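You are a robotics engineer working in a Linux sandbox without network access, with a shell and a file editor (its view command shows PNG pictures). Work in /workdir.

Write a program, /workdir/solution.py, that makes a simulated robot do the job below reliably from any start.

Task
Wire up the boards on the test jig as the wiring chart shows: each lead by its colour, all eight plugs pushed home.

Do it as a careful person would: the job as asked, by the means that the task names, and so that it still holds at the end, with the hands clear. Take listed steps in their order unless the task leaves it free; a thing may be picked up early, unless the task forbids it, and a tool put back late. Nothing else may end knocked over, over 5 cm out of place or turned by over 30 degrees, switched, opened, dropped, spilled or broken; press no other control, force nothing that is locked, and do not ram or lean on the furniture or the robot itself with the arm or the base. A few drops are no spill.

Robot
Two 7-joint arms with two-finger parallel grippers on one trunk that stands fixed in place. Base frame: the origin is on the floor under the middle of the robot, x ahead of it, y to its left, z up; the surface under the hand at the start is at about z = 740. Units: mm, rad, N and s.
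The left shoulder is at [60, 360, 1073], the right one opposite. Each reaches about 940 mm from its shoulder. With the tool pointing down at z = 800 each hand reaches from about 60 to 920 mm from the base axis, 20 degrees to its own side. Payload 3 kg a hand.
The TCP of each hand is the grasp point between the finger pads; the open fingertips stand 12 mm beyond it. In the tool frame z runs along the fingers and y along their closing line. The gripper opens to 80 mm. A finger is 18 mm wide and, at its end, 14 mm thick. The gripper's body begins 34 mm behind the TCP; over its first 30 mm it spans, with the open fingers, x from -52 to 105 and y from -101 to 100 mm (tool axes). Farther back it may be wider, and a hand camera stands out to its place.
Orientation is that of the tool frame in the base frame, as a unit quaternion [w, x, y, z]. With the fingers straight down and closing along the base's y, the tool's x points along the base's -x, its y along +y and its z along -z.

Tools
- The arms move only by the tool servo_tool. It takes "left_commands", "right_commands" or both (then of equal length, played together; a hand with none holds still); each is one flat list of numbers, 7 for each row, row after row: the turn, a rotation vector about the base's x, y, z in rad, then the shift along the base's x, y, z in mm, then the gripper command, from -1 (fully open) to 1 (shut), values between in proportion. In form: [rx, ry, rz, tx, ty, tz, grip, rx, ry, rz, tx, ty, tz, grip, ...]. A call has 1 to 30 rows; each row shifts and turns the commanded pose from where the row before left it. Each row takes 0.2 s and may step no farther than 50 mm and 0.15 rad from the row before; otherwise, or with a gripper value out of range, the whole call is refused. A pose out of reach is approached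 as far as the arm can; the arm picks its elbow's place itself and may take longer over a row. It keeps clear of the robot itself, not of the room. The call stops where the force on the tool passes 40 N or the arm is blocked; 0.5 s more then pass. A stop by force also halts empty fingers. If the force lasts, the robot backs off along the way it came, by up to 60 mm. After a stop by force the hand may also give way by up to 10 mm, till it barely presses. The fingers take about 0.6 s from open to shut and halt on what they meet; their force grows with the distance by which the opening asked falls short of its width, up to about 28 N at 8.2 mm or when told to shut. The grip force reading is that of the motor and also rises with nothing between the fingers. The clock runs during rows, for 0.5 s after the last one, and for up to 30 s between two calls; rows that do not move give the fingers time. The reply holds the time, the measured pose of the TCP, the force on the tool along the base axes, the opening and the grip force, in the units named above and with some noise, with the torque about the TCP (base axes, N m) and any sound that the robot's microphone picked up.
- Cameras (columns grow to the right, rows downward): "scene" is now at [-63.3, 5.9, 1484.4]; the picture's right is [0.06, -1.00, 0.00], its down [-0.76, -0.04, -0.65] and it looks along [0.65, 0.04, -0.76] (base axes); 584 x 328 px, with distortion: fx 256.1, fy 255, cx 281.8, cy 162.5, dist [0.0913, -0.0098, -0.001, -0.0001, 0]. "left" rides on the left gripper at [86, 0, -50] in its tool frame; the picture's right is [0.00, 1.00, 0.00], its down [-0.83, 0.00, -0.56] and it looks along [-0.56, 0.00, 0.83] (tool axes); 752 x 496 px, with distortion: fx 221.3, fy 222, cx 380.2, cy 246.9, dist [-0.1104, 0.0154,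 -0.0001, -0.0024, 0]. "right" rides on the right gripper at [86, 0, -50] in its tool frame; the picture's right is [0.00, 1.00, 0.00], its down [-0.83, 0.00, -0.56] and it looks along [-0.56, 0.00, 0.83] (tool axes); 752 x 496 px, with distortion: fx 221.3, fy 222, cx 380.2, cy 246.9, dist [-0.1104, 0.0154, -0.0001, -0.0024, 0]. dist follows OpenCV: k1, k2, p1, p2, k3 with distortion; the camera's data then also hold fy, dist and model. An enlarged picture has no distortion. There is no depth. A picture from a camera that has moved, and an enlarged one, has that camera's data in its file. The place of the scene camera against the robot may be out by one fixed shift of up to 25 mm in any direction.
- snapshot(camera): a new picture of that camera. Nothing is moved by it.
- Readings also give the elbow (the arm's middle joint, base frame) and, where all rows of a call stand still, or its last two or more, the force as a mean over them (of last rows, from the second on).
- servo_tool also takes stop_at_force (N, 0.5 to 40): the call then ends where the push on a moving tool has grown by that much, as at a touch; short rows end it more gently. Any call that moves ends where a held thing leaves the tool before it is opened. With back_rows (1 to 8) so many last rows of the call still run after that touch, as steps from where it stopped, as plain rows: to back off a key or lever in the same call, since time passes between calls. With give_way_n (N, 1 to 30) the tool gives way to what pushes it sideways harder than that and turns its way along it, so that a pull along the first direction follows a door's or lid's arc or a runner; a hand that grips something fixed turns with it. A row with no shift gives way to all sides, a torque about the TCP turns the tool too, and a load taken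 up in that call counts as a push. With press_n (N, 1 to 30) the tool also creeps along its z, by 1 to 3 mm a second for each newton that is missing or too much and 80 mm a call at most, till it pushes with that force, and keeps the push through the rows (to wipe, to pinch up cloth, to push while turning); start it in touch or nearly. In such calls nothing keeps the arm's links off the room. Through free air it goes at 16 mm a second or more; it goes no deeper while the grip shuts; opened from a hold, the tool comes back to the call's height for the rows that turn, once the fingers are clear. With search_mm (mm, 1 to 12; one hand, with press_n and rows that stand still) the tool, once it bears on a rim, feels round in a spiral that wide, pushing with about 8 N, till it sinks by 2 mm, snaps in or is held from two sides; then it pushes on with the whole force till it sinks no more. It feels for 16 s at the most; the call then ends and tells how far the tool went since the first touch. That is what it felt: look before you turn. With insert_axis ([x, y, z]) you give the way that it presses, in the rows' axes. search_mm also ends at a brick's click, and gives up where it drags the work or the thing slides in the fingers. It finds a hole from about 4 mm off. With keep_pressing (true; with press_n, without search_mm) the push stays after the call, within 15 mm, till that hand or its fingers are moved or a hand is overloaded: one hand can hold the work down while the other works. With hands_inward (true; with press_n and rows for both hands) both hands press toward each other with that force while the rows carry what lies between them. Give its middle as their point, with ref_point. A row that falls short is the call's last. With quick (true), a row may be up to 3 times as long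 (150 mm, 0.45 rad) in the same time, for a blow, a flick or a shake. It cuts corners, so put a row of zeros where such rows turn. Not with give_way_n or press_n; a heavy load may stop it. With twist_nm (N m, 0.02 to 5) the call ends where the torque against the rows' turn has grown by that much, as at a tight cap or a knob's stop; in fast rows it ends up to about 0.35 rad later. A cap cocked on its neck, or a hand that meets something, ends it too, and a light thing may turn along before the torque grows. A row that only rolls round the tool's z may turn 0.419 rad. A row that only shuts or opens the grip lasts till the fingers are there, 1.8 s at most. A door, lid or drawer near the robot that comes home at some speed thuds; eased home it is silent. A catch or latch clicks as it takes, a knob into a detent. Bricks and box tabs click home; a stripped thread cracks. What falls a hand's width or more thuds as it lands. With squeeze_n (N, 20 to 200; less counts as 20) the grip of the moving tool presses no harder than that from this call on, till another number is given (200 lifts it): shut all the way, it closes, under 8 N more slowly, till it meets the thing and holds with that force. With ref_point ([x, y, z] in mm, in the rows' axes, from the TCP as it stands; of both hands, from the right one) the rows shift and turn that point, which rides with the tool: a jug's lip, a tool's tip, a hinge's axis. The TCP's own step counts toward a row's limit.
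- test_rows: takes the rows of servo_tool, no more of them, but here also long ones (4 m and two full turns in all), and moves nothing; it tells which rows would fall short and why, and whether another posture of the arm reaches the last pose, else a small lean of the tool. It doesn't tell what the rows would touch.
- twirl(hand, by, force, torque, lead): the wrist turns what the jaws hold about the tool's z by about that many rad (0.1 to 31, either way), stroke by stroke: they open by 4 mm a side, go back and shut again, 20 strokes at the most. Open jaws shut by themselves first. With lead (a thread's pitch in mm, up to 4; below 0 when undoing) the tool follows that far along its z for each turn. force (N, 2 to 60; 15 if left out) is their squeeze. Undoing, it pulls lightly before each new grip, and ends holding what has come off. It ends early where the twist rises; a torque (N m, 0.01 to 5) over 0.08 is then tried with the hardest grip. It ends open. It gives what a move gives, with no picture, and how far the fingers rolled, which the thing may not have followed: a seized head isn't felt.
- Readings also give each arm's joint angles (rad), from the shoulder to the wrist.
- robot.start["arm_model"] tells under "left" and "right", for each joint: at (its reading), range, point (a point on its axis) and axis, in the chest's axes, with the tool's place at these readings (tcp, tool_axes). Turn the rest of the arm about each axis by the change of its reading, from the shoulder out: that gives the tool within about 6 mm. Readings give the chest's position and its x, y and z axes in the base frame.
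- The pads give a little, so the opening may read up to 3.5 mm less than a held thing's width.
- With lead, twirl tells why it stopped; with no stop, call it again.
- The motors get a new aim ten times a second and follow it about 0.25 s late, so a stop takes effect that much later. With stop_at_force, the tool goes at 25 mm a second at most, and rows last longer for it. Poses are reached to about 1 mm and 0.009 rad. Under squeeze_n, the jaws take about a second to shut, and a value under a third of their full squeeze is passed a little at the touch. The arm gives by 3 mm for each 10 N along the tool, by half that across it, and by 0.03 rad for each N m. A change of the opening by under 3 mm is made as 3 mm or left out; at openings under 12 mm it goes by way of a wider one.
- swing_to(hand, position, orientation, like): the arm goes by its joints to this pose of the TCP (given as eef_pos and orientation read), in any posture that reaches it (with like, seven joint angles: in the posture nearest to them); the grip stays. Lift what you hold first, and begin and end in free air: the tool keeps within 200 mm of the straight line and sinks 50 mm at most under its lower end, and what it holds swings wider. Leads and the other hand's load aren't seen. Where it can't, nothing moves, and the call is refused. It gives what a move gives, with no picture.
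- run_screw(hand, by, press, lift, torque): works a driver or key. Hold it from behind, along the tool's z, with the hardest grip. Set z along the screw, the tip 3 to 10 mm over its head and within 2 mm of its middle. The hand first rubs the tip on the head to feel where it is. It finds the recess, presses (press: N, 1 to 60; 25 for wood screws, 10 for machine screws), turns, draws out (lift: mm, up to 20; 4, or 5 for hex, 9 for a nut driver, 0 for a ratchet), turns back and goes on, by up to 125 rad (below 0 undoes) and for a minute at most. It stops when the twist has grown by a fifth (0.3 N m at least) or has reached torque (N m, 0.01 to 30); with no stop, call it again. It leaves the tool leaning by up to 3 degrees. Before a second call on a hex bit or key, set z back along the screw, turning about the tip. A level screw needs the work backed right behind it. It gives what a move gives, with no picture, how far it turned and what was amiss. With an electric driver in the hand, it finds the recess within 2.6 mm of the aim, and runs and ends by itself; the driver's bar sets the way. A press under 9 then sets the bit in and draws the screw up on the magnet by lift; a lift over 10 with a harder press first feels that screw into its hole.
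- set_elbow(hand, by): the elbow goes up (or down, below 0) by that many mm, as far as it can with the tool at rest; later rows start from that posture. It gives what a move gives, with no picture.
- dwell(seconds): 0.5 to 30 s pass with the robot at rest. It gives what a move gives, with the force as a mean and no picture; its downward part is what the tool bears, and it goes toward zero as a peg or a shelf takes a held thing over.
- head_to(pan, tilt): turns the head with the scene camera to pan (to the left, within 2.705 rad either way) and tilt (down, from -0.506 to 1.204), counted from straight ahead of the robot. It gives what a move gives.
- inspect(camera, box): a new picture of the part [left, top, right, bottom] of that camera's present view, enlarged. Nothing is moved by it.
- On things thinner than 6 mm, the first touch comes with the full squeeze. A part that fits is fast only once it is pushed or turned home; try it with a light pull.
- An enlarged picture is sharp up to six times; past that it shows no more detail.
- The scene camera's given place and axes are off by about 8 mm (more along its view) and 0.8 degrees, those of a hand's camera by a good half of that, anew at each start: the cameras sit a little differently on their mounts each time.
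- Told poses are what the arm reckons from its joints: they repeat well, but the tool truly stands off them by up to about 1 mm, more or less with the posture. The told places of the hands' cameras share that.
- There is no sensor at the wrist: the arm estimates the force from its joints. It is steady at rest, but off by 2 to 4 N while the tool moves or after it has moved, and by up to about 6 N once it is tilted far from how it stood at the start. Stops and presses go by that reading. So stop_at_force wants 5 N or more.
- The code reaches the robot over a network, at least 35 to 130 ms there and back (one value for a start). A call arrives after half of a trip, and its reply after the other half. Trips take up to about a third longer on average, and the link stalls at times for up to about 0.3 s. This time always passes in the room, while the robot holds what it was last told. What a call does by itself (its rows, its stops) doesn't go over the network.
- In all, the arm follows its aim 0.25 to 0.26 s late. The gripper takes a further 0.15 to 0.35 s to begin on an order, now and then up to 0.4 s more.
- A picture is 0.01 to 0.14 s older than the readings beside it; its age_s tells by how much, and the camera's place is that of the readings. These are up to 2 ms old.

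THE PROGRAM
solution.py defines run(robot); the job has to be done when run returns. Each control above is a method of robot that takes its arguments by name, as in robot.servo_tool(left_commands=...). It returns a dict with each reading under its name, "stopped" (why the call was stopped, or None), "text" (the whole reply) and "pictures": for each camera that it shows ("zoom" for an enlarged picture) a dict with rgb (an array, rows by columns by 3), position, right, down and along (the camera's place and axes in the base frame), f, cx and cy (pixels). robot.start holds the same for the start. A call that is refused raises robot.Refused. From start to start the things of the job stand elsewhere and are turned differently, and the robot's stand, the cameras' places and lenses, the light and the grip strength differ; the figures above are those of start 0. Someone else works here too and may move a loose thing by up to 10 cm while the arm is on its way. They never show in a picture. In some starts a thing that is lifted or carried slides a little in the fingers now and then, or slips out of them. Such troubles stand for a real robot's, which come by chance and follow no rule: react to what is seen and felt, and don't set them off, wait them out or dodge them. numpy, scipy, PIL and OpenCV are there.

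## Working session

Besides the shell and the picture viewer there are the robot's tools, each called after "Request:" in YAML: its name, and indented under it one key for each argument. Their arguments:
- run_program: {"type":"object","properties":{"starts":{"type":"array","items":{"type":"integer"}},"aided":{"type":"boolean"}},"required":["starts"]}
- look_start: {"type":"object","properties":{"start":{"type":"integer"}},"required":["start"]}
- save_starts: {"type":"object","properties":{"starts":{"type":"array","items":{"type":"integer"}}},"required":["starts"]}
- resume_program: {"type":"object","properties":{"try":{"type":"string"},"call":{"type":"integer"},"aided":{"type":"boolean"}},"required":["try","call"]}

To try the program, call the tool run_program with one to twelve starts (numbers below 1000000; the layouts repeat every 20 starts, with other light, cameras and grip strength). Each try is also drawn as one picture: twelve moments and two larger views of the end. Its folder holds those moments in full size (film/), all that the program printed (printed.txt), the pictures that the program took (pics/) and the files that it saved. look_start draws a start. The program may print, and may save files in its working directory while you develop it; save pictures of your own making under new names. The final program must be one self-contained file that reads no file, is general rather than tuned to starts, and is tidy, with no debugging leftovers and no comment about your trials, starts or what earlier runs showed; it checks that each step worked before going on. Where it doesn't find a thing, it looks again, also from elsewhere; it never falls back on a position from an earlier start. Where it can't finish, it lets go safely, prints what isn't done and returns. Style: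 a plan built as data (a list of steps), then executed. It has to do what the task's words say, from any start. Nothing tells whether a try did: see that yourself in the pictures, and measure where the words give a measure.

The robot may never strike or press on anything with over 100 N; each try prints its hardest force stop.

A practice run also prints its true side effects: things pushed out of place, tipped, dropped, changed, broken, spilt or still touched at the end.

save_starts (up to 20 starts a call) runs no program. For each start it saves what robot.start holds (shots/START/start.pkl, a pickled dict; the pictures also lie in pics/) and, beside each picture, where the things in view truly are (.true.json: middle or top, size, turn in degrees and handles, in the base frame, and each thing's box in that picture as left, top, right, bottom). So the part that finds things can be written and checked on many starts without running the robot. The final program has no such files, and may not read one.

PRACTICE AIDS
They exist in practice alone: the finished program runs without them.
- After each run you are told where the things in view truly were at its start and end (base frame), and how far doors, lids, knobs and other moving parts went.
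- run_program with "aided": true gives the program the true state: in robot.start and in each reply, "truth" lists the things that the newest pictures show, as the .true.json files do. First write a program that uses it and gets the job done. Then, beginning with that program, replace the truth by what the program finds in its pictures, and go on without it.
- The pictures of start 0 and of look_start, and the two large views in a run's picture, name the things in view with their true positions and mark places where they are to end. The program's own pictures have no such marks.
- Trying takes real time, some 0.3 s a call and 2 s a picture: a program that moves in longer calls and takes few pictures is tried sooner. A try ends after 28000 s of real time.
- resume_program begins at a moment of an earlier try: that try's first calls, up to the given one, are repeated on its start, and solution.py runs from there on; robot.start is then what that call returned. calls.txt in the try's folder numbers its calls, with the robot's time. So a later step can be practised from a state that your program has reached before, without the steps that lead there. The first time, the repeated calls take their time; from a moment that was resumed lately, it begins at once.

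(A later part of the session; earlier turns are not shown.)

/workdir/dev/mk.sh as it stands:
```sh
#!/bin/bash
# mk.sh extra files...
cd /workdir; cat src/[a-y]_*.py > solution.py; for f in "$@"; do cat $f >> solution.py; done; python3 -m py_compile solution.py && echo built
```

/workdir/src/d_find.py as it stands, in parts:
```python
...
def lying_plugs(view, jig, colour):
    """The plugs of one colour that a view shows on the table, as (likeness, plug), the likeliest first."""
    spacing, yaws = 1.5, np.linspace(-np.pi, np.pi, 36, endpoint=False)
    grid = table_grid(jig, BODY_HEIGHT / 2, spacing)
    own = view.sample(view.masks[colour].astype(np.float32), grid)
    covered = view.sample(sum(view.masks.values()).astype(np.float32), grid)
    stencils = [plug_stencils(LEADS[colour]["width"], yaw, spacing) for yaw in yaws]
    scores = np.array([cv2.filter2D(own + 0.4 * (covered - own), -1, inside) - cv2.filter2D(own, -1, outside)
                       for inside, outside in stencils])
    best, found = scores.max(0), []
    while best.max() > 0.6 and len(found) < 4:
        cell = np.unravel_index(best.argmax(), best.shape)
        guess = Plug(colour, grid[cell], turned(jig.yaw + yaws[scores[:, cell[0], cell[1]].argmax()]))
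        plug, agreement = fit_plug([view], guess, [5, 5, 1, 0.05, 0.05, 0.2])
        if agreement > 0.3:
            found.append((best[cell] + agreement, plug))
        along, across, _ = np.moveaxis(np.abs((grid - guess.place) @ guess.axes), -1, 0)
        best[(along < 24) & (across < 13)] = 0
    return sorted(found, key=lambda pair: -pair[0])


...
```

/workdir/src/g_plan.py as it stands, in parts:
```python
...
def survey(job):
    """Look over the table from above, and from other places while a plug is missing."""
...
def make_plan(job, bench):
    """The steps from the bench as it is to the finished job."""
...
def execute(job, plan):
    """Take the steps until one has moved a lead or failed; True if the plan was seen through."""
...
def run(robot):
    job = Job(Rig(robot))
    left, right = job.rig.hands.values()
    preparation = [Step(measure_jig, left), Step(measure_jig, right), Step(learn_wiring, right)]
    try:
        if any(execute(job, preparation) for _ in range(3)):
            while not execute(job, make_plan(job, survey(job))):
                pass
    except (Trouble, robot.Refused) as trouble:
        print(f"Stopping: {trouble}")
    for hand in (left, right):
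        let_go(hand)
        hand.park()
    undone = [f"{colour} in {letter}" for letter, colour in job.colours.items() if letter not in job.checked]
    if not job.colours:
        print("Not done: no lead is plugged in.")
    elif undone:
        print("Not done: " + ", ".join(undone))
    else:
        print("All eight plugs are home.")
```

```bash
cd /workdir; sed -i 's/        if agreement > 0.3:/        if best[cell] + agreement > 1.15:/; s/best\[(along < 24) \& (across < 13)\] = 0/best[(along < 28) \& (across < 13)] = 0/' src/d_find.py
python3 - <<'E'
s=open('/workdir/src/g_plan.py').read()
s=s.replace('''            while not execute(job, make_plan(job, survey(job))):
                pass
''','''            any(execute(job, make_plan(job, survey(job))) for _ in range(40))
''')
open('/workdir/src/g_plan.py','w').write(s)
E
cd dev; ./mk.sh dev/dbg.py
```

```text
built
```

Request:
run_program:
  starts: [0,5,6]
  aided: true

```text
start 0: the program ran to its end; ended at 681 s after 496 calls; force stops 0; side effects: none; picture: runs/008_start0/film.png
truly, at the start (base frame, mm): yellow lead middle [549.0, 216.0, 743.0]; yellow plug middle [626.0, 288.0, 747.0], turned -67.0 degrees; yellow plug middle [654.0, 221.0, 747.0], turned -67.0 degrees; orange lead middle [494.0, 133.0, 743.0]; orange plug middle [599.0, 154.0, 747.0], turned -95.0 degrees; orange plug middle [584.0, 85.0, 747.0], turned -98.0 degrees; blue lead middle [494.0, -67.0, 743.0]; blue plug middle [599.0, -75.0, 747.0], turned -115.0 degrees; blue plug middle [569.0, -141.0, 747.0], turned -115.0 degrees; green lead middle [447.0, -214.0, 743.0]; green plug middle [552.0, -196.0, 747.0], turned -100.0 degrees; green plug middle [540.0, -267.0, 747.0], turned -100.0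 degrees; cloth middle [599.0, -576.0, 760.0], its own corners [[507.0, -542.0, 753.0], [544.0, -590.0, 741.0], [655.0, -671.0, 743.0], [600.0, -502.0, 741.0]], 23% lying open; wiring chart middle [895.0, -14.0, 873.0], turned -90.0 degrees
truly, at the end (base frame, mm): yellow lead middle [589.0, 213.0, 757.0]; yellow plug middle [685.0, 274.0, 772.0], turned -90.0 degrees; yellow plug middle [685.0, 154.0, 772.0], turned -90.0 degrees; orange lead middle [587.0, 75.0, 757.0]; orange plug middle [685.0, 104.0, 772.0], turned -90.0 degrees; orange plug middle [685.0, 46.0, 772.0], turned -90.0 degrees; blue lead middle [587.0, -144.0, 756.0]; blue plug middle [684.0, -100.0, 771.0], turned -85.0 degrees; blue plug middle [684.0, -171.0, 772.0], turned -90.0 degrees; green lead middle [603.0, -157.0, 762.0]; green plug middle [687.0, -50.0, 772.0], turned -90.0 degrees; green plug middle [687.0, -261.0, 772.0], turned -90.0 degrees; cloth middle [599.0, -576.0, 760.0], its own corners [[507.0, -542.0, 753.0], [544.0, -590.0, 741.0], [655.0, -671.0, 743.0], [600.0, -502.0, 741.0]], 23% lying open
Taking stock again: the left hand was stopped: stopped in row 7 (left hand): the arm was blocked; the commanded pose is now the measured one
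Taking stock again: the left hand was stopped: stopped in row 9 (left hand): the arm was blocked (forearm on something outside); the commanded pose is now the measured one
Taking stock again: the left hand was stopped: stopped in row 10 (left hand): the arm was blocked (forearm on something outside); the commanded pose is now the measured one
Taking stock again: the blue plug did not go home in H
Taking stock again: the blue plug did not go home in H
All eight plugs are home.
J H K G pull D E miss D A C A J G pull G A ?A ?C ?D ?E ?G ?H miss ?H miss ?H ?A ?C ?D ?E ?G ?H ?A ?C ?D ?E ?G ?H ?A ?C ?D ?E ?G ?H ?J ?K | t 681.4 pics 167

start 5: the program ran to its end; ended at 465 s after 337 calls; force stops 1, the hardest at 45 N; side effects: none; picture: runs/008_start5/film.png
truly, at the start (base frame, mm): yellow lead middle [367.0, 228.0, 743.0]; yellow plug middle [467.0, 263.0, 747.0], turned -90.0 degrees; yellow plug middle [465.0, 191.0, 747.0], turned -91.0 degrees; orange lead middle [448.0, 201.0, 743.0]; orange plug middle [553.0, 195.0, 747.0], turned -113.0 degrees; orange plug middle [525.0, 129.0, 747.0], turned -113.0 degrees; blue lead middle [423.0, 42.0, 743.0]; blue plug middle [528.0, 41.0, 747.0], turned -111.0 degrees; blue plug middle [503.0, -26.0, 747.0], turned -111.0 degrees; green lead middle [408.0, -163.0, 743.0]; green plug middle [514.0, -146.0, 747.0], turned -101.0 degrees; green plug middle [500.0, -217.0, 747.0], turned -101.0 degrees; cloth middle [549.0, -526.0, 760.0], its own corners [[457.0, -492.0, 753.0], [494.0, -541.0, 741.0], [605.0, -621.0, 743.0], [550.0, -452.0, 741.0]], 23% lying open; wiring chart middle [853.0, 65.0, 873.0], turned -88.0 degrees
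truly, at the end (base frame, mm): yellow lead middle [539.0, 263.0, 757.0]; yellow plug middle [635.0, 324.0, 772.0], turned -90.0 degrees; yellow plug middle [635.0, 204.0, 772.0], turned -90.0 degrees; orange lead middle [536.0, 126.0, 756.0]; orange plug middle [634.0, 153.0, 771.0], turned -89.0 degrees; orange plug middle [634.0, 97.0, 771.0], turned -93.0 degrees; blue lead middle [538.0, -86.0, 755.0]; blue plug middle [634.0, -48.0, 772.0], turned -90.0 degrees; blue plug middle [634.0, -121.0, 772.0], turned -90.0 degrees; green lead middle [552.0, -106.0, 761.0]; green plug middle [637.0, 0.0, 772.0], turned -90.0 degrees; green plug middle [637.0, -211.0, 772.0], turned -90.0 degrees; cloth middle [549.0, -526.0, 760.0], its own corners [[457.0, -492.0, 753.0], [494.0, -541.0, 741.0], [605.0, -621.0, 743.0], [550.0, -452.0, 741.0]], 23% lying open
Taking stock again: the green plug is not where it was seen
All eight plugs are home.
J miss H K G pull D E C pull C A G G ?A ?C ?D ?A ?C ?D ?E ?G ?H ?J ?K | t 465.4 pics 112

start 6: the program ran to its end; ended at 416 s after 300 calls; force stops 0; side effects: none; picture: runs/008_start6/film.png
truly, at the start (base frame, mm): yellow lead middle [506.0, 266.0, 743.0]; yellow plug middle [610.0, 281.0, 747.0], turned -102.0 degrees; yellow plug middle [595.0, 210.0, 747.0], turned -102.0 degrees; orange lead middle [492.0, 70.0, 743.0]; orange plug middle [570.0, 140.0, 747.0], turned -68.0 degrees; orange plug middle [598.0, 74.0, 747.0], turned -68.0 degrees; blue lead middle [494.0, -91.0, 743.0]; blue plug middle [583.0, -79.0, 747.0], turned -89.0 degrees; blue plug middle [584.0, -151.0, 747.0], turned -89.0 degrees; green lead middle [404.0, -122.0, 742.0]; green plug middle [504.0, -83.0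, 747.0], turned -88.0 degrees; green plug middle [506.0, -155.0, 747.0], turned -88.0 degrees
truly, at the end (base frame, mm): yellow lead middle [589.0, 213.0, 757.0]; yellow plug middle [685.0, 274.0, 772.0], turned -90.0 degrees; yellow plug middle [685.0, 154.0, 772.0], turned -90.0 degrees; orange lead middle [587.0, 74.0, 757.0]; orange plug middle [685.0, 104.0, 772.0], turned -90.0 degrees; orange plug middle [685.0, 46.0, 772.0], turned -90.0 degrees; blue lead middle [597.0, -109.0, 755.0]; blue plug middle [684.0, -98.0, 772.0], turned -90.0 degrees; blue plug middle [684.0, -171.0, 772.0], turned -90.0 degrees; green lead middle [602.0, -156.0, 760.0]; green plug middle [687.0, -50.0, 772.0], turned -90.0 degrees; green plug middle [687.0, -261.0, 772.0], turned -90.0 degrees; cloth middle [599.0, -576.0, 760.0], its own corners [[507.0, -542.0, 753.0], [544.0, -590.0, 741.0], [655.0, -671.0, 743.0], [600.0, -502.0, 741.0]], 23% lying open
Taking stock again: the green plug is not where it was seen
Taking stock again: the left hand was stopped: stopped in row 7 (left hand): the arm was blocked; the commanded pose is now the measured one
Taking stock again: the left hand was stopped: stopped in row 7 (left hand): the arm was blocked (forearm on something outside); the commanded pose is now the measured one
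Taking stock again: the left hand was stopped: stopped in row 9 (left hand): the arm was blocked (forearm on something outside); the commanded pose is now the measured one
Taking stock again: the left hand was stopped: stopped in row 9 (left hand): the arm was blocked (forearm on something outside); the commanded pose is now the measured one
All eight plugs are home.
K ~G H miss J miss D E A D C A C G A ?A ?C ?D ?E ?G ?H ?J ?K | t 415.9 pics 103
```

```bash
cd /workdir; grep -v '\[pic' runs/008_start5/log.txt | cut -c1-230 | head -120
```

```text
    jig Jig(middle=array([650.7,  56.5, 772.1]), yaw=np.float64(0.0011282396753111048)) [ 4.6 -0.5 -5.5] [-0.  -0.3 -0.1]
    jig Jig(middle=array([648.5,  56.6, 771.7]), yaw=np.float64(0.0024500261720920196)) [-0.8 -5.1 13.6] [ 0.2  0.  -0.1]
  survey  {'A': ([-183.0, 208.0], 0), 'C': ([-184.0, 135.0], -1), 'D': ([-97.0, 140.0], -23), 'E': ([-125.0, 73.0], -23), 'H': ([-121.0, -15.0], -21), 'J': ([-147.0, -83.0], -21), 'G': ([-138.0, -203.0], -12), 'K': ([-152.0, -273.
  plan plJr plKr plGr plHr plDl plEl plAl plCl maAl maCl maDl maEl maGl maHr maJr maKr
STEP plug_in J right blue [501.8 -26.5 746.6] y-21 p1 None call 30
    fit blue [502.3 -26.6 746.8] y-21 p0 1.00
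    hover blue [502.1 -26.4 746.8] y-21 p1 [0, 0, 0, 0, 0, 0, 0, 0, 0, 0, 0, 0]
    took (-2.0, 7.0) [500.  -25.6 753.7] 20.2
    fit blue [ 598.3 -120.6  771.5] y0 p-1 0.99
    held [ 1.9  0.1 -6.9] pitch -0.1
    hole off [-0.   0.2 -0.1]
    fit blue [ 611.8 -120.6  771.5] y0 p0 0.99
    held [ 1.8  0.2 -6.4] pitch 0.2
    lined up [-3.9 -0.2  0. ]
  [call 48 right [622.7, -120.2, 778.3] F [0.1, -0.3, 1.9] open 20.2 ['stopped in row 3 (right hand): the force on the tool changed by as much as was asked; the commanded pose now l'] ]
    push False [  -0.4 -176.5    0.5]
    fit blue [ 598.9 -120.6  771.4] y1 p-0 0.99
    held [ 1.9  0.3 -6.3] pitch 0.1
    hole off [-0.   0.1  0.3]
    fit blue [ 611.5 -121.7  772.1] y0 p0 0.99
    held [ 1.8  0.1 -6.3] pitch 0.2
    lined up [-3.  -0.1  0.1]
  [call 56 right [627.0, -121.1, 778.9] F [-1.0, 0.5, 1.4] open 20.2 ['stopped in row 6 (right hand): the force on the tool changed by as much as was asked; the commanded pose now l'] ]
  [call 57 right [631.6, -121.2, 778.6] F [-4.1, 0.2, 0.1] open 20.2 ['heard: snap', 'stopped in row 6 (right hand): the force on the tool changed by as much as was asked; the commanded pose now l'] ]
    push True [   8.4 -177.7    0.4]
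  survey J {'A': ([-183.0, 207.0], 0), 'C': ([-184.0, 135.0], -1), 'D': ([-96.0, 140.0], -23), 'E': ([-124.0, 73.0], -22), 'H': ([-108.0, -21.0], 50), 'G': ([-138.0, -202.0], -11), 'K': ([-152.0, -273.0], -12)}
  plan plHr plKr plGr plDl plEl plAl plCl maAl maCl maDl maEl maGl maHr maJr maKr
STEP plug_in H right blue [540.6  35.2 746.3] y50 p0 None call 62
    fit blue [540.4  35.  747. ] y50 p0 0.99
    hover blue [540.4  35.1 747. ] y50 p1 [0, 0, 0, 0, 0, 0, 0, 0, 0, 0, 0, 0]
    took (-2.0, 7.0) [539.5  33.5 753.9] 20.2
    fit blue [598.3 -48.3 771.2] y-0 p-0 1.00
    held [ 1.4 -0.1 -6.8] pitch 0.6
    hole off [ 0.  -0.1  0.2]
    fit blue [611.4 -47.4 772.6] y1 p-0 0.98
    held [ 1.   0.2 -6.7] pitch 0.3
    lined up [-3.4  0.   0. ]
  [call 80 right [627.8, -47.9, 778.9] F [-1.6, 0.6, 0.4] open 20.2 ['stopped in row 6 (right hand): the force on the tool changed by as much as was asked; the commanded pose now l'] ]
  [call 81 right [632.3, -48.0, 778.9] F [-5.7, -1.4, 3.4] open 20.2 ['heard: snap', 'stopped in row 6 (right hand): the force on the tool changed by as much as was asked; the commanded pose now l'] ]
    push True [   8.5 -104.4    0.4]
  survey HJ {'A': ([-183.0, 207.0], 0), 'C': ([-184.0, 135.0], -1), 'D': ([-97.0, 139.0], -22), 'E': ([-125.0, 73.0], -22), 'G': ([-138.0, -203.0], -12), 'K': ([-152.0, -273.0], -12)}
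  plan plKr plGr plDl plEl plAl plCl maAl maCl maDl maEl maGl maHr maJr maKr
STEP plug_in K right green [ 497.3 -216.8  746.5] y-12 p-2 None call 86
    fit green [ 497.1 -216.6  746.6] y-11 p0 0.99
    hover green [ 497.3 -216.5  746.7] y-11 p0 [0, 0, 0, 0, 0, 0, 0, 0, 0, 0, 0, 0]
    took (-2.0, 7.0) [ 495.4 -215.7  754.2] 13.2
    fit green [ 594.7 -211.5  771.8] y0 p0 1.00
    held [ 1.8 -0.1 -7.3] pitch 0.4
    hole off [ 0.  -0.  -0.1]
    fit green [ 607.  -210.3  771.8] y0 p-0 1.00
    held [ 1.6  0.2 -7.1] pitch 0.7
    lined up [-4.1  0.2 -0.1]
  [call 104 right [627.4, -211.1, 779.4] F [-1.1, -0.1, 0.6] open 13.2 ['stopped in row 7 (right hand): the force on the tool changed by as much as was asked; the commanded pose now l'] ]
  [call 105 right [632.4, -211.3, 779.2] F [-2.8, -0.4, -0.3] open 13.2 ['heard: snap', 'stopped in row 6 (right hand): the force on the tool changed by as much as was asked; the commanded pose now l'] ]
    push True [  13.7 -267.7    0.1]
  survey HJK {'A': ([-183.0, 207.0], 0), 'C': ([-184.0, 135.0], -1), 'D': ([-97.0, 139.0], -23), 'E': ([-125.0, 73.0], -22), 'G': ([-113.0, -184.0], 32)}
  plan plGr plDl plEl plAl plCl maAl maCl maDl maEl maGl maHr maJr maKr
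STEP plug_in G right green [ 536.3 -128.   746.4] y32 p-1 None call 110
    fit green [ 535.6 -128.   747. ] y33 p-0 0.84
    hover green [ 535.7 -128.   747. ] y33 p0 [490, 531, 484, 490, 531, 484, 345, 2, 345, 2, 0, 0]
    PULL
    took (-25.0, 7.0) [ 514.7 -141.3  755.7] 5.8
  survey HJK {'A': ([-182.0, 208.0], 0), 'C': ([-184.0, 135.0], -1), 'D': ([-96.0, 140.0], -22), 'E': ([-124.0, 73.0], -22), 'G': ([-168.0, -200.0], 74)}
  plan plDl plEl plAl plCl plGl maAl maCl maDl maEl maGl maHr maJr maKr
STEP plug_in D left orange [551.7 196.  747. ] y-22 p-1 None call 129
    fit orange [554.3 195.6 747.2] y-23 p0 1.00
    hover orange [554.1 195.7 747.2] y-23 p0 [0, 0, 0, 0, 0, 0, 0, 0, 0, 0, 0, 0]
    took (-2.0, 7.0) [552.8 196.2 754.1] 13.2
    fit orange [600.  154.6 773. ] y0 p1 0.98
    held [ 1.7  0.3 -6.7] pitch 0.9
    hole off [-0.  0.  0.]
    fit orange [612.7 154.1 771.6] y-0 p0 1.00
    held [ 1.6  0.7 -6.7] pitch 0.9
    lined up [-2.9  0.3  0.2]
  [call 147 left [632.1, 153.8, 779.3] F [6.5, -0.5, -3.0] open 13.2 ['heard: snap', 'stopped in row 6 (left hand): the force on the tool changed by as much as was asked; the commanded pose now li'] ]
  [call 148 left [634.5, 153.5, 779.1] F [-0.9, 1.1, -0.7] open 13.2 ['stopped in row 5 (left hand): the force on the tool changed by as much as was asked; the commanded pose now li'] ]
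    push True [10.3 97.6  0. ]
  survey DHJK {'A': ([-182.0, 207.0], 0), 'C': ([-176.0, 131.0], -2), 'E': ([-101.0, 34.0], -22), 'G': ([-168.0, -201.0], 75)}
  plan plEl plCl plAl plGr maAl maCl maDl maEl maGr maHr maJr maKr
STEP plug_in E left orange [550.2  90.1 747.3] y-22 p-0 None call 153
    fit orange [550.5  90.3 747.1] y-22 p-0 0.99
    hover orange [550.1  90.6 747. ] y-22 p0 [0, 0, 0, 0, 0, 0, 0, 0, 0, 0, 0, 0]
    took (-2.0, 7.0) [548.9  90.9 753.5] 13.2
    fit orange [600.   96.4 771.9] y0 p0 1.00
    held [ 1.5  0.7 -6.4] pitch 0.7
    hole off [-0.   0.3 -0.2]
    fit orange [612.9  95.9 773. ] y0 p-0 1.00
    held [ 1.7  0.6 -5.6] pitch 0.3
    lined up [-3.6 -0.4 -0. ]
  [call 171 left [627.6, 95.5, 778.4] F [1.6, 0.6, 2.6] open 13.2 ['stopped in row 5 (left hand): the force on the tool changed by as much as was asked; the commanded pose now li'] ]
  [call 172 left [634.1, 95.4, 778.0] F [-1.9, 0.4, 0.8] open 13.2 ['heard: snap', 'stopped in row 6 (left hand): the force on the tool changed by as much as was asked; the commanded pose now li'] ]
    push True [10.1 39.4  0.1]
  survey DEHJK {'A': ([-181.0, 206.0], 16), 'C': ([-152.0, 81.0], 2), 'G': ([-168.0, -200.0], 75)}
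  plan plCl plAl plGr maAl maCl maDl maEl maGr maHr maJr maKr
STEP plug_in C left yellow [498.2 137.5 747.2] y2 p0 None call 177
    fit yellow [498.3 137.5 747.1] y2 p-1 0.87
    hover yellow [498.2 137.6 747.1] y2 p-1 [184, 217, 134, 50, 52, 41, 276, 148, 44, 23, 0, 0]
    PULL
    took (-35.0, 6.5) [463.1 136.6 754.1] 2.6
  [call 189 left [434.1, 135.6, 758.6] F [1.3, 0.2, -1.4] open 2.6 ['stopped in row 2 (left hand): the force on the tool changed by as much as was asked; the commanded pose now li'] ]
  survey DEHJK {'A': ([-181.0, 206.0], 20), 'C': ([-181.0, 82.0], -1), 'G': ([-168.0, -201.0], 75)}
  plan plCl plAl plGr maAl maCl maDl maEl maGr maHr maJr maKr
STEP plug_in C left yellow [469.2 138.2 747.6] y-1 p1 None call 195
    fit yellow [469.2 137.7 751. ] y-2 p3 0.88
    hover yellow [469.2 137.6 751.1] y-2 p3 [20, 14, 20, 0, 0, 0, 4, 0, 0, 0, 0, 0]
    took (-2.0, 10.0) [466.6 137.2 760.8] 13.2
    fit yellow [599.6 203.8 772. ] y0 p0 1.00
    held [ 2.4  0.4 -9.6] pitch 3.4
    hole off [-0.   0.2 -0.3]
    fit yellow [611.8 205.  772.3] y0 p-1 1.00
    held [ 2.   0.6 -9.4] pitch 2.9
    lined up [-4.  -0.5 -0.3]
  [call 213 left [631.0, 203.6, 782.1] F [3.9, -0.3, -1.3] open 13.2 ['stopped in row 7 (left hand): the force on the tool changed by as much as was asked; the commanded pose now li'] ]
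  [call 214 left [634.2, 203.3, 781.6] F [-2.4, 0.4, 1.1] open 13.2 ['heard: snap', 'stopped in row 5 (left hand): the force on the tool changed by as much as was asked; the commanded pose now li'] ]
    push True [ 10.1 147.4  -0.2]
  survey CDEHJK {'A': ([-163.0, 242.0], 70), 'G': ([-168.0, -200.0], 74)}
  plan plAl plGr maAl maCl maDl maEl maGr maHr maJr maKr
STEP plug_in A left yellow [487.3 298.4 747. ] y70 p-1 None call 219
    fit yellow [488.  298.1 746.6] y69 p0 1.00
    hover yellow [487.8 299.1 746.8] y69 p1 [0, 0, 0, 0, 0, 0, 0, 0, 0, 0, 0, 0]
```

```bash
cd /workdir; grep -v '\[pic' runs/008_start5/log.txt | sed 's/: the force on the tool changed.*/ touch/' | cut -c1-200 | tail -n +121; ls runs/008_start5 | grep -v pkl; head -c 600 runs/008_start5/calls.txt
```

```text
    took (-2.0, 7.0) [486.8 297.5 754.3] 13.2
    fit yellow [598.2 324.3 772.6] y0 p-0 1.00
    held [ 0.5  0.6 -7.2] pitch -0.0
    hole off [-0.   0.3 -0.1]
    fit yellow [613.4 324.5 772.2] y0 p0 1.00
    held [ 1.   0.5 -7.4] pitch 0.3
    lined up [-3.3 -0.2  0. ]
  [call 237 left [632.7, 323.4, 780.0] F [5.7, 0.6, -1.0] open 13.2 ['stopped in row 6 (left hand) touch
  [call 238 left [635.4, 323.5, 779.6] F [-25.9, 2.6, 7.9] open 13.2 ['heard: snap'] ]
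    push True [ 10.8 267.6  -0.1]
  survey ACDEHJK {'G': ([-168.0, -200.0], 75)}
  plan plGr maAl maCl maDl maEl maGr maHr maJr maKr
STEP plug_in G right green [ 482.8 -143.9  747. ] y75 p3 None call 244
    fit green [ 482.8 -143.9  747. ] y75 p3 0.00
## Taking stock again: the green plug is not where it was seen
  survey ACDEHJK {'G': ([-167.0, -200.0], 73)}
  plan plGl maAl maCl maDl maEl maGl maHr maJr maKr
STEP plug_in G left green [ 481.8 -144.2  746.3] y73 p2 None call 252
    fit green [ 482.5 -143.6  746.3] y74 p-0 1.00
    hover green [ 482.1 -143.3  746.6] y74 p0 [0, 0, 0, 0, 0, 0, 0, 0, 0, 0, 0, 0]
    took (-2.0, 7.0) [ 481.3 -144.7  753.1] 13.2
    fit green [596.1   0.8 772.6] y-0 p1 1.00
    held [ 1.3  0.4 -5.8] pitch 1.0
    hole off [-0.   0.1 -0.2]
    fit green [608.6  -0.1 772. ] y-0 p-0 1.00
    held [ 0.8  0.4 -5.9] pitch 0.7
    lined up [-3.1 -0.   0.1]
  [call 270 left [630.2, -0.9, 778.1] F [-3.3, 0.3, -1.1] open 13.2 ['stopped in row 8 (left hand) touch
  [call 271 left [634.8, -0.8, 777.8] F [-4.6, 0.6, -0.1] open 13.2 ['heard: snap', 'stopped in row 6 (left hand) touch
    push True [ 13.7 -56.7  -0.4]
  survey ACDEHJGK {}
  plan maAl maCl maDl maEl maGr maHr maJr maKr
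STEP make_sure A left None None call 276
    fit yellow [636.  323.7 772.2] y0 p-0 0.97
    socket A [ 0.6 -0.2  0.1]
STEP make_sure C left None None call 280
    fit yellow [636.  203.8 772. ] y0 p-0 1.00
    socket C [ 0.4 -0.1 -0.1]
STEP make_sure D left None None call 284
    fit orange [633.4 153.2 770.8] y2 p3 0.97
    socket D [-2.2 -0.7 -1.4]
    hover orange [633.2 153.  770.7] y2 p4 [0, 0, 0, 0, 0, 0, 0, 0, 0, 0, 0, 0]
    took (-2.0, 7.0) [630.  152.4 777.8] 13.2
  [call 296 left [632.7, 152.8, 778.4] F [-3.9, 1.8, 2.8] open 13.2 ['stops so far: 1, the hardest at 45 N', 'stopped in row 4 (left hand): the force on the tool passed its limit at 45 N (the readings
    push True [10.1 97.   0.2]
  [call 297 left [632.7, 152.9, 778.4] F [0.0, 2.2, 0.4] open 21.1 ['stops so far: 1, the hardest at 45 N'] ]
  [call 298 left [633.2, 152.7, 817.5] F [-0.7, 2.1, -1.0] open 21.1 ['stops so far: 1, the hardest at 45 N'] ]
  [call 299 left [522.3, 86.2, 1002.5] F [1.6, 0.8, -1.2] open 79.9 ['stops so far: 1, the hardest at 45 N'] ]
  survey ACDEHJGK {}
  plan maAl maCl maDl maEl maGr maHr maJr maKr
STEP make_sure A left None None call 301
  [call 302 left [681.3, 389.1, 846.3] F [2.3, 0.2, 0.3] open 79.9 ['stops so far: 1, the hardest at 45 N'] ]
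  [call 304 left [681.0, 258.4, 847.0] F [0.5, 0.2, -0.4] open 79.9 ['stops so far: 1, the hardest at 45 N'] ]
    fit yellow [636.  323.8 772. ] y0 p-0 0.98
    socket A [ 0.5 -0.2 -0.1]
STEP make_sure C left None None call 305
  [call 306 left [681.5, 268.9, 847.3] F [1.2, 1.6, -0.5] open 79.9 ['stops so far: 1, the hardest at 45 N'] ]
  [call 308 left [681.4, 138.7, 847.1] F [-0.5, -0.3, -0.2] open 79.9 ['stops so far: 1, the hardest at 45 N'] ]
    fit yellow [636.  203.8 771.6] y0 p0 0.99
    socket C [ 0.5 -0.2 -0.5]
STEP make_sure D left None None call 309
  [call 310 left [681.4, 219.3, 846.7] F [-0.1, 0.8, -0.2] open 79.9 ['stops so far: 1, the hardest at 45 N'] ]
  [call 312 left [681.8, 88.9, 847.1] F [0.7, -0.2, -0.7] open 79.9 ['stops so far: 1, the hardest at 45 N'] ]
    fit orange [635.3 153.3 771.2] y1 p3 0.97
    socket D [-0.3 -0.6 -1. ]
STEP make_sure E left None None call 313
  [call 314 left [681.1, 160.4, 847.4] F [-0.1, 0.1, 1.2] open 79.9 ['stops so far: 1, the hardest at 45 N'] ]
  [call 316 left [681.3, 30.7, 846.5] F [0.2, 1.3, 0.6] open 79.9 ['stops so far: 1, the hardest at 45 N'] ]
    fit orange [635.   97.  771.6] y-3 p2 0.97
    socket E [-0.7  1.1 -0.5]
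  [call 318 left [682.0, 30.5, 850.7] F [0.4, 0.4, -0.3] open 79.9 ['stops so far: 1, the hardest at 45 N'] ]
  [call 319 left [449.8, 400.6, 999.1] F [1.2, -0.1, 0.9] open 79.9 ['stops so far: 1, the hardest at 45 N'] ]
STEP make_sure G right None None call 319
  [call 320 right [680.2, 64.6, 845.8] F [-1.0, 0.7, -0.2] open 79.7 ['stops so far: 1, the hardest at 45 N'] ]
  [call 322 right [680.3, -64.3, 845.7] F [-0.1, 1.1, -0.2] open 79.7 ['stops so far: 1, the hardest at 45 N'] ]
    fit green [634.   -0.3 772. ] y1 p-0 0.96
    socket G [ 0.4 -0.4  0.3]
STEP make_sure H right None None call 323
  [call 324 right [680.4, 17.0, 845.8] F [0.6, 0.6, -0.3] open 79.7 ['stops so far: 1, the hardest at 45 N'] ]
  [call 326 right [680.8, -113.5, 845.4] F [0.7, 1.1, 0.0] open 79.7 ['stops so far: 1, the hardest at 45 N'] ]
    fit blue [633.8 -47.9 771.6] y0 p1 0.99
    socket H [ 0.   0.  -0.1]
STEP make_sure J right None None call 327
  [call 328 right [680.2, -55.9, 846.2] F [0.1, 1.2, -0.1] open 79.7 ['stops so far: 1, the hardest at 45 N'] ]
  [call 330 right [681.1, -185.5, 845.9] F [0.8, -0.6, -1.5] open 79.7 ['stops so far: 1, the hardest at 45 N'] ]
    fit blue [ 634.  -121.   771.5] y0 p0 0.94
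    socket J [ 0.1 -0.  -0.2]
STEP make_sure K right None None call 331
  [call 332 right [680.6, -145.6, 846.3] F [-0.5, 0.1, -0.8] open 79.7 ['stops so far: 1, the hardest at 45 N'] ]
  [call 334 right [680.7, -276.1, 845.5] F [0.5, 0.7, -1.3] open 79.7 ['stops so far: 1, the hardest at 45 N'] ]
    fit green [ 634.1 -211.   771.7] y-0 p0 0.99
    socket K [-0.1 -0.1  0.1]
  [call 336 right [680.9, -276.1, 850.0] F [-0.6, 1.5, -1.6] open 79.7 ['stops so far: 1, the hardest at 45 N'] ]
  [call 337 right [449.2, -399.5, 1000.0] F [0.6, 0.9, 0.3] open 79.7 ['stops so far: 1, the hardest at 45 N'] ]
## All eight plugs are home.
## J miss H K G pull D E C pull C A G G ?A ?C ?D ?A ?C ?D ?E ?G ?H ?J ?K | t 465.4 pics 112
calls.txt
film
film.png
log.txt
pics
printed.txt
solution.py
1 1.8 s servo_tool
2 4.0 s servo_tool
3 4.0 s inspect
4 4.1 s inspect
5 6.3 s servo_tool
6 6.4 s inspect
7 8.7 s servo_tool
8 8.7 s inspect
9 10.9 s servo_tool
10 11.0 s inspect
11 13.2 s servo_tool
12 13.3 s inspect
13 15.8 s servo_tool
14 18.3 s servo_tool
15 18.4 s inspect
16 18.5 s inspect
17 20.3 s servo_tool
18 20.4 s inspect
19 22.6 s servo_tool
20 22.7 s inspect
21 24.9 s servo_tool
22 25.0 s inspect
23 27.2 s servo_tool
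24 27.3 s inspect
25 29.8 s servo_tool
26 29.9 s snapshot
27 30.0 s inspect
28 33.0 s servo_tool
29 33.0 s inspect
30 35.4 s inspect
31 40.2 s servo_tool
32 40.2 s ins
```

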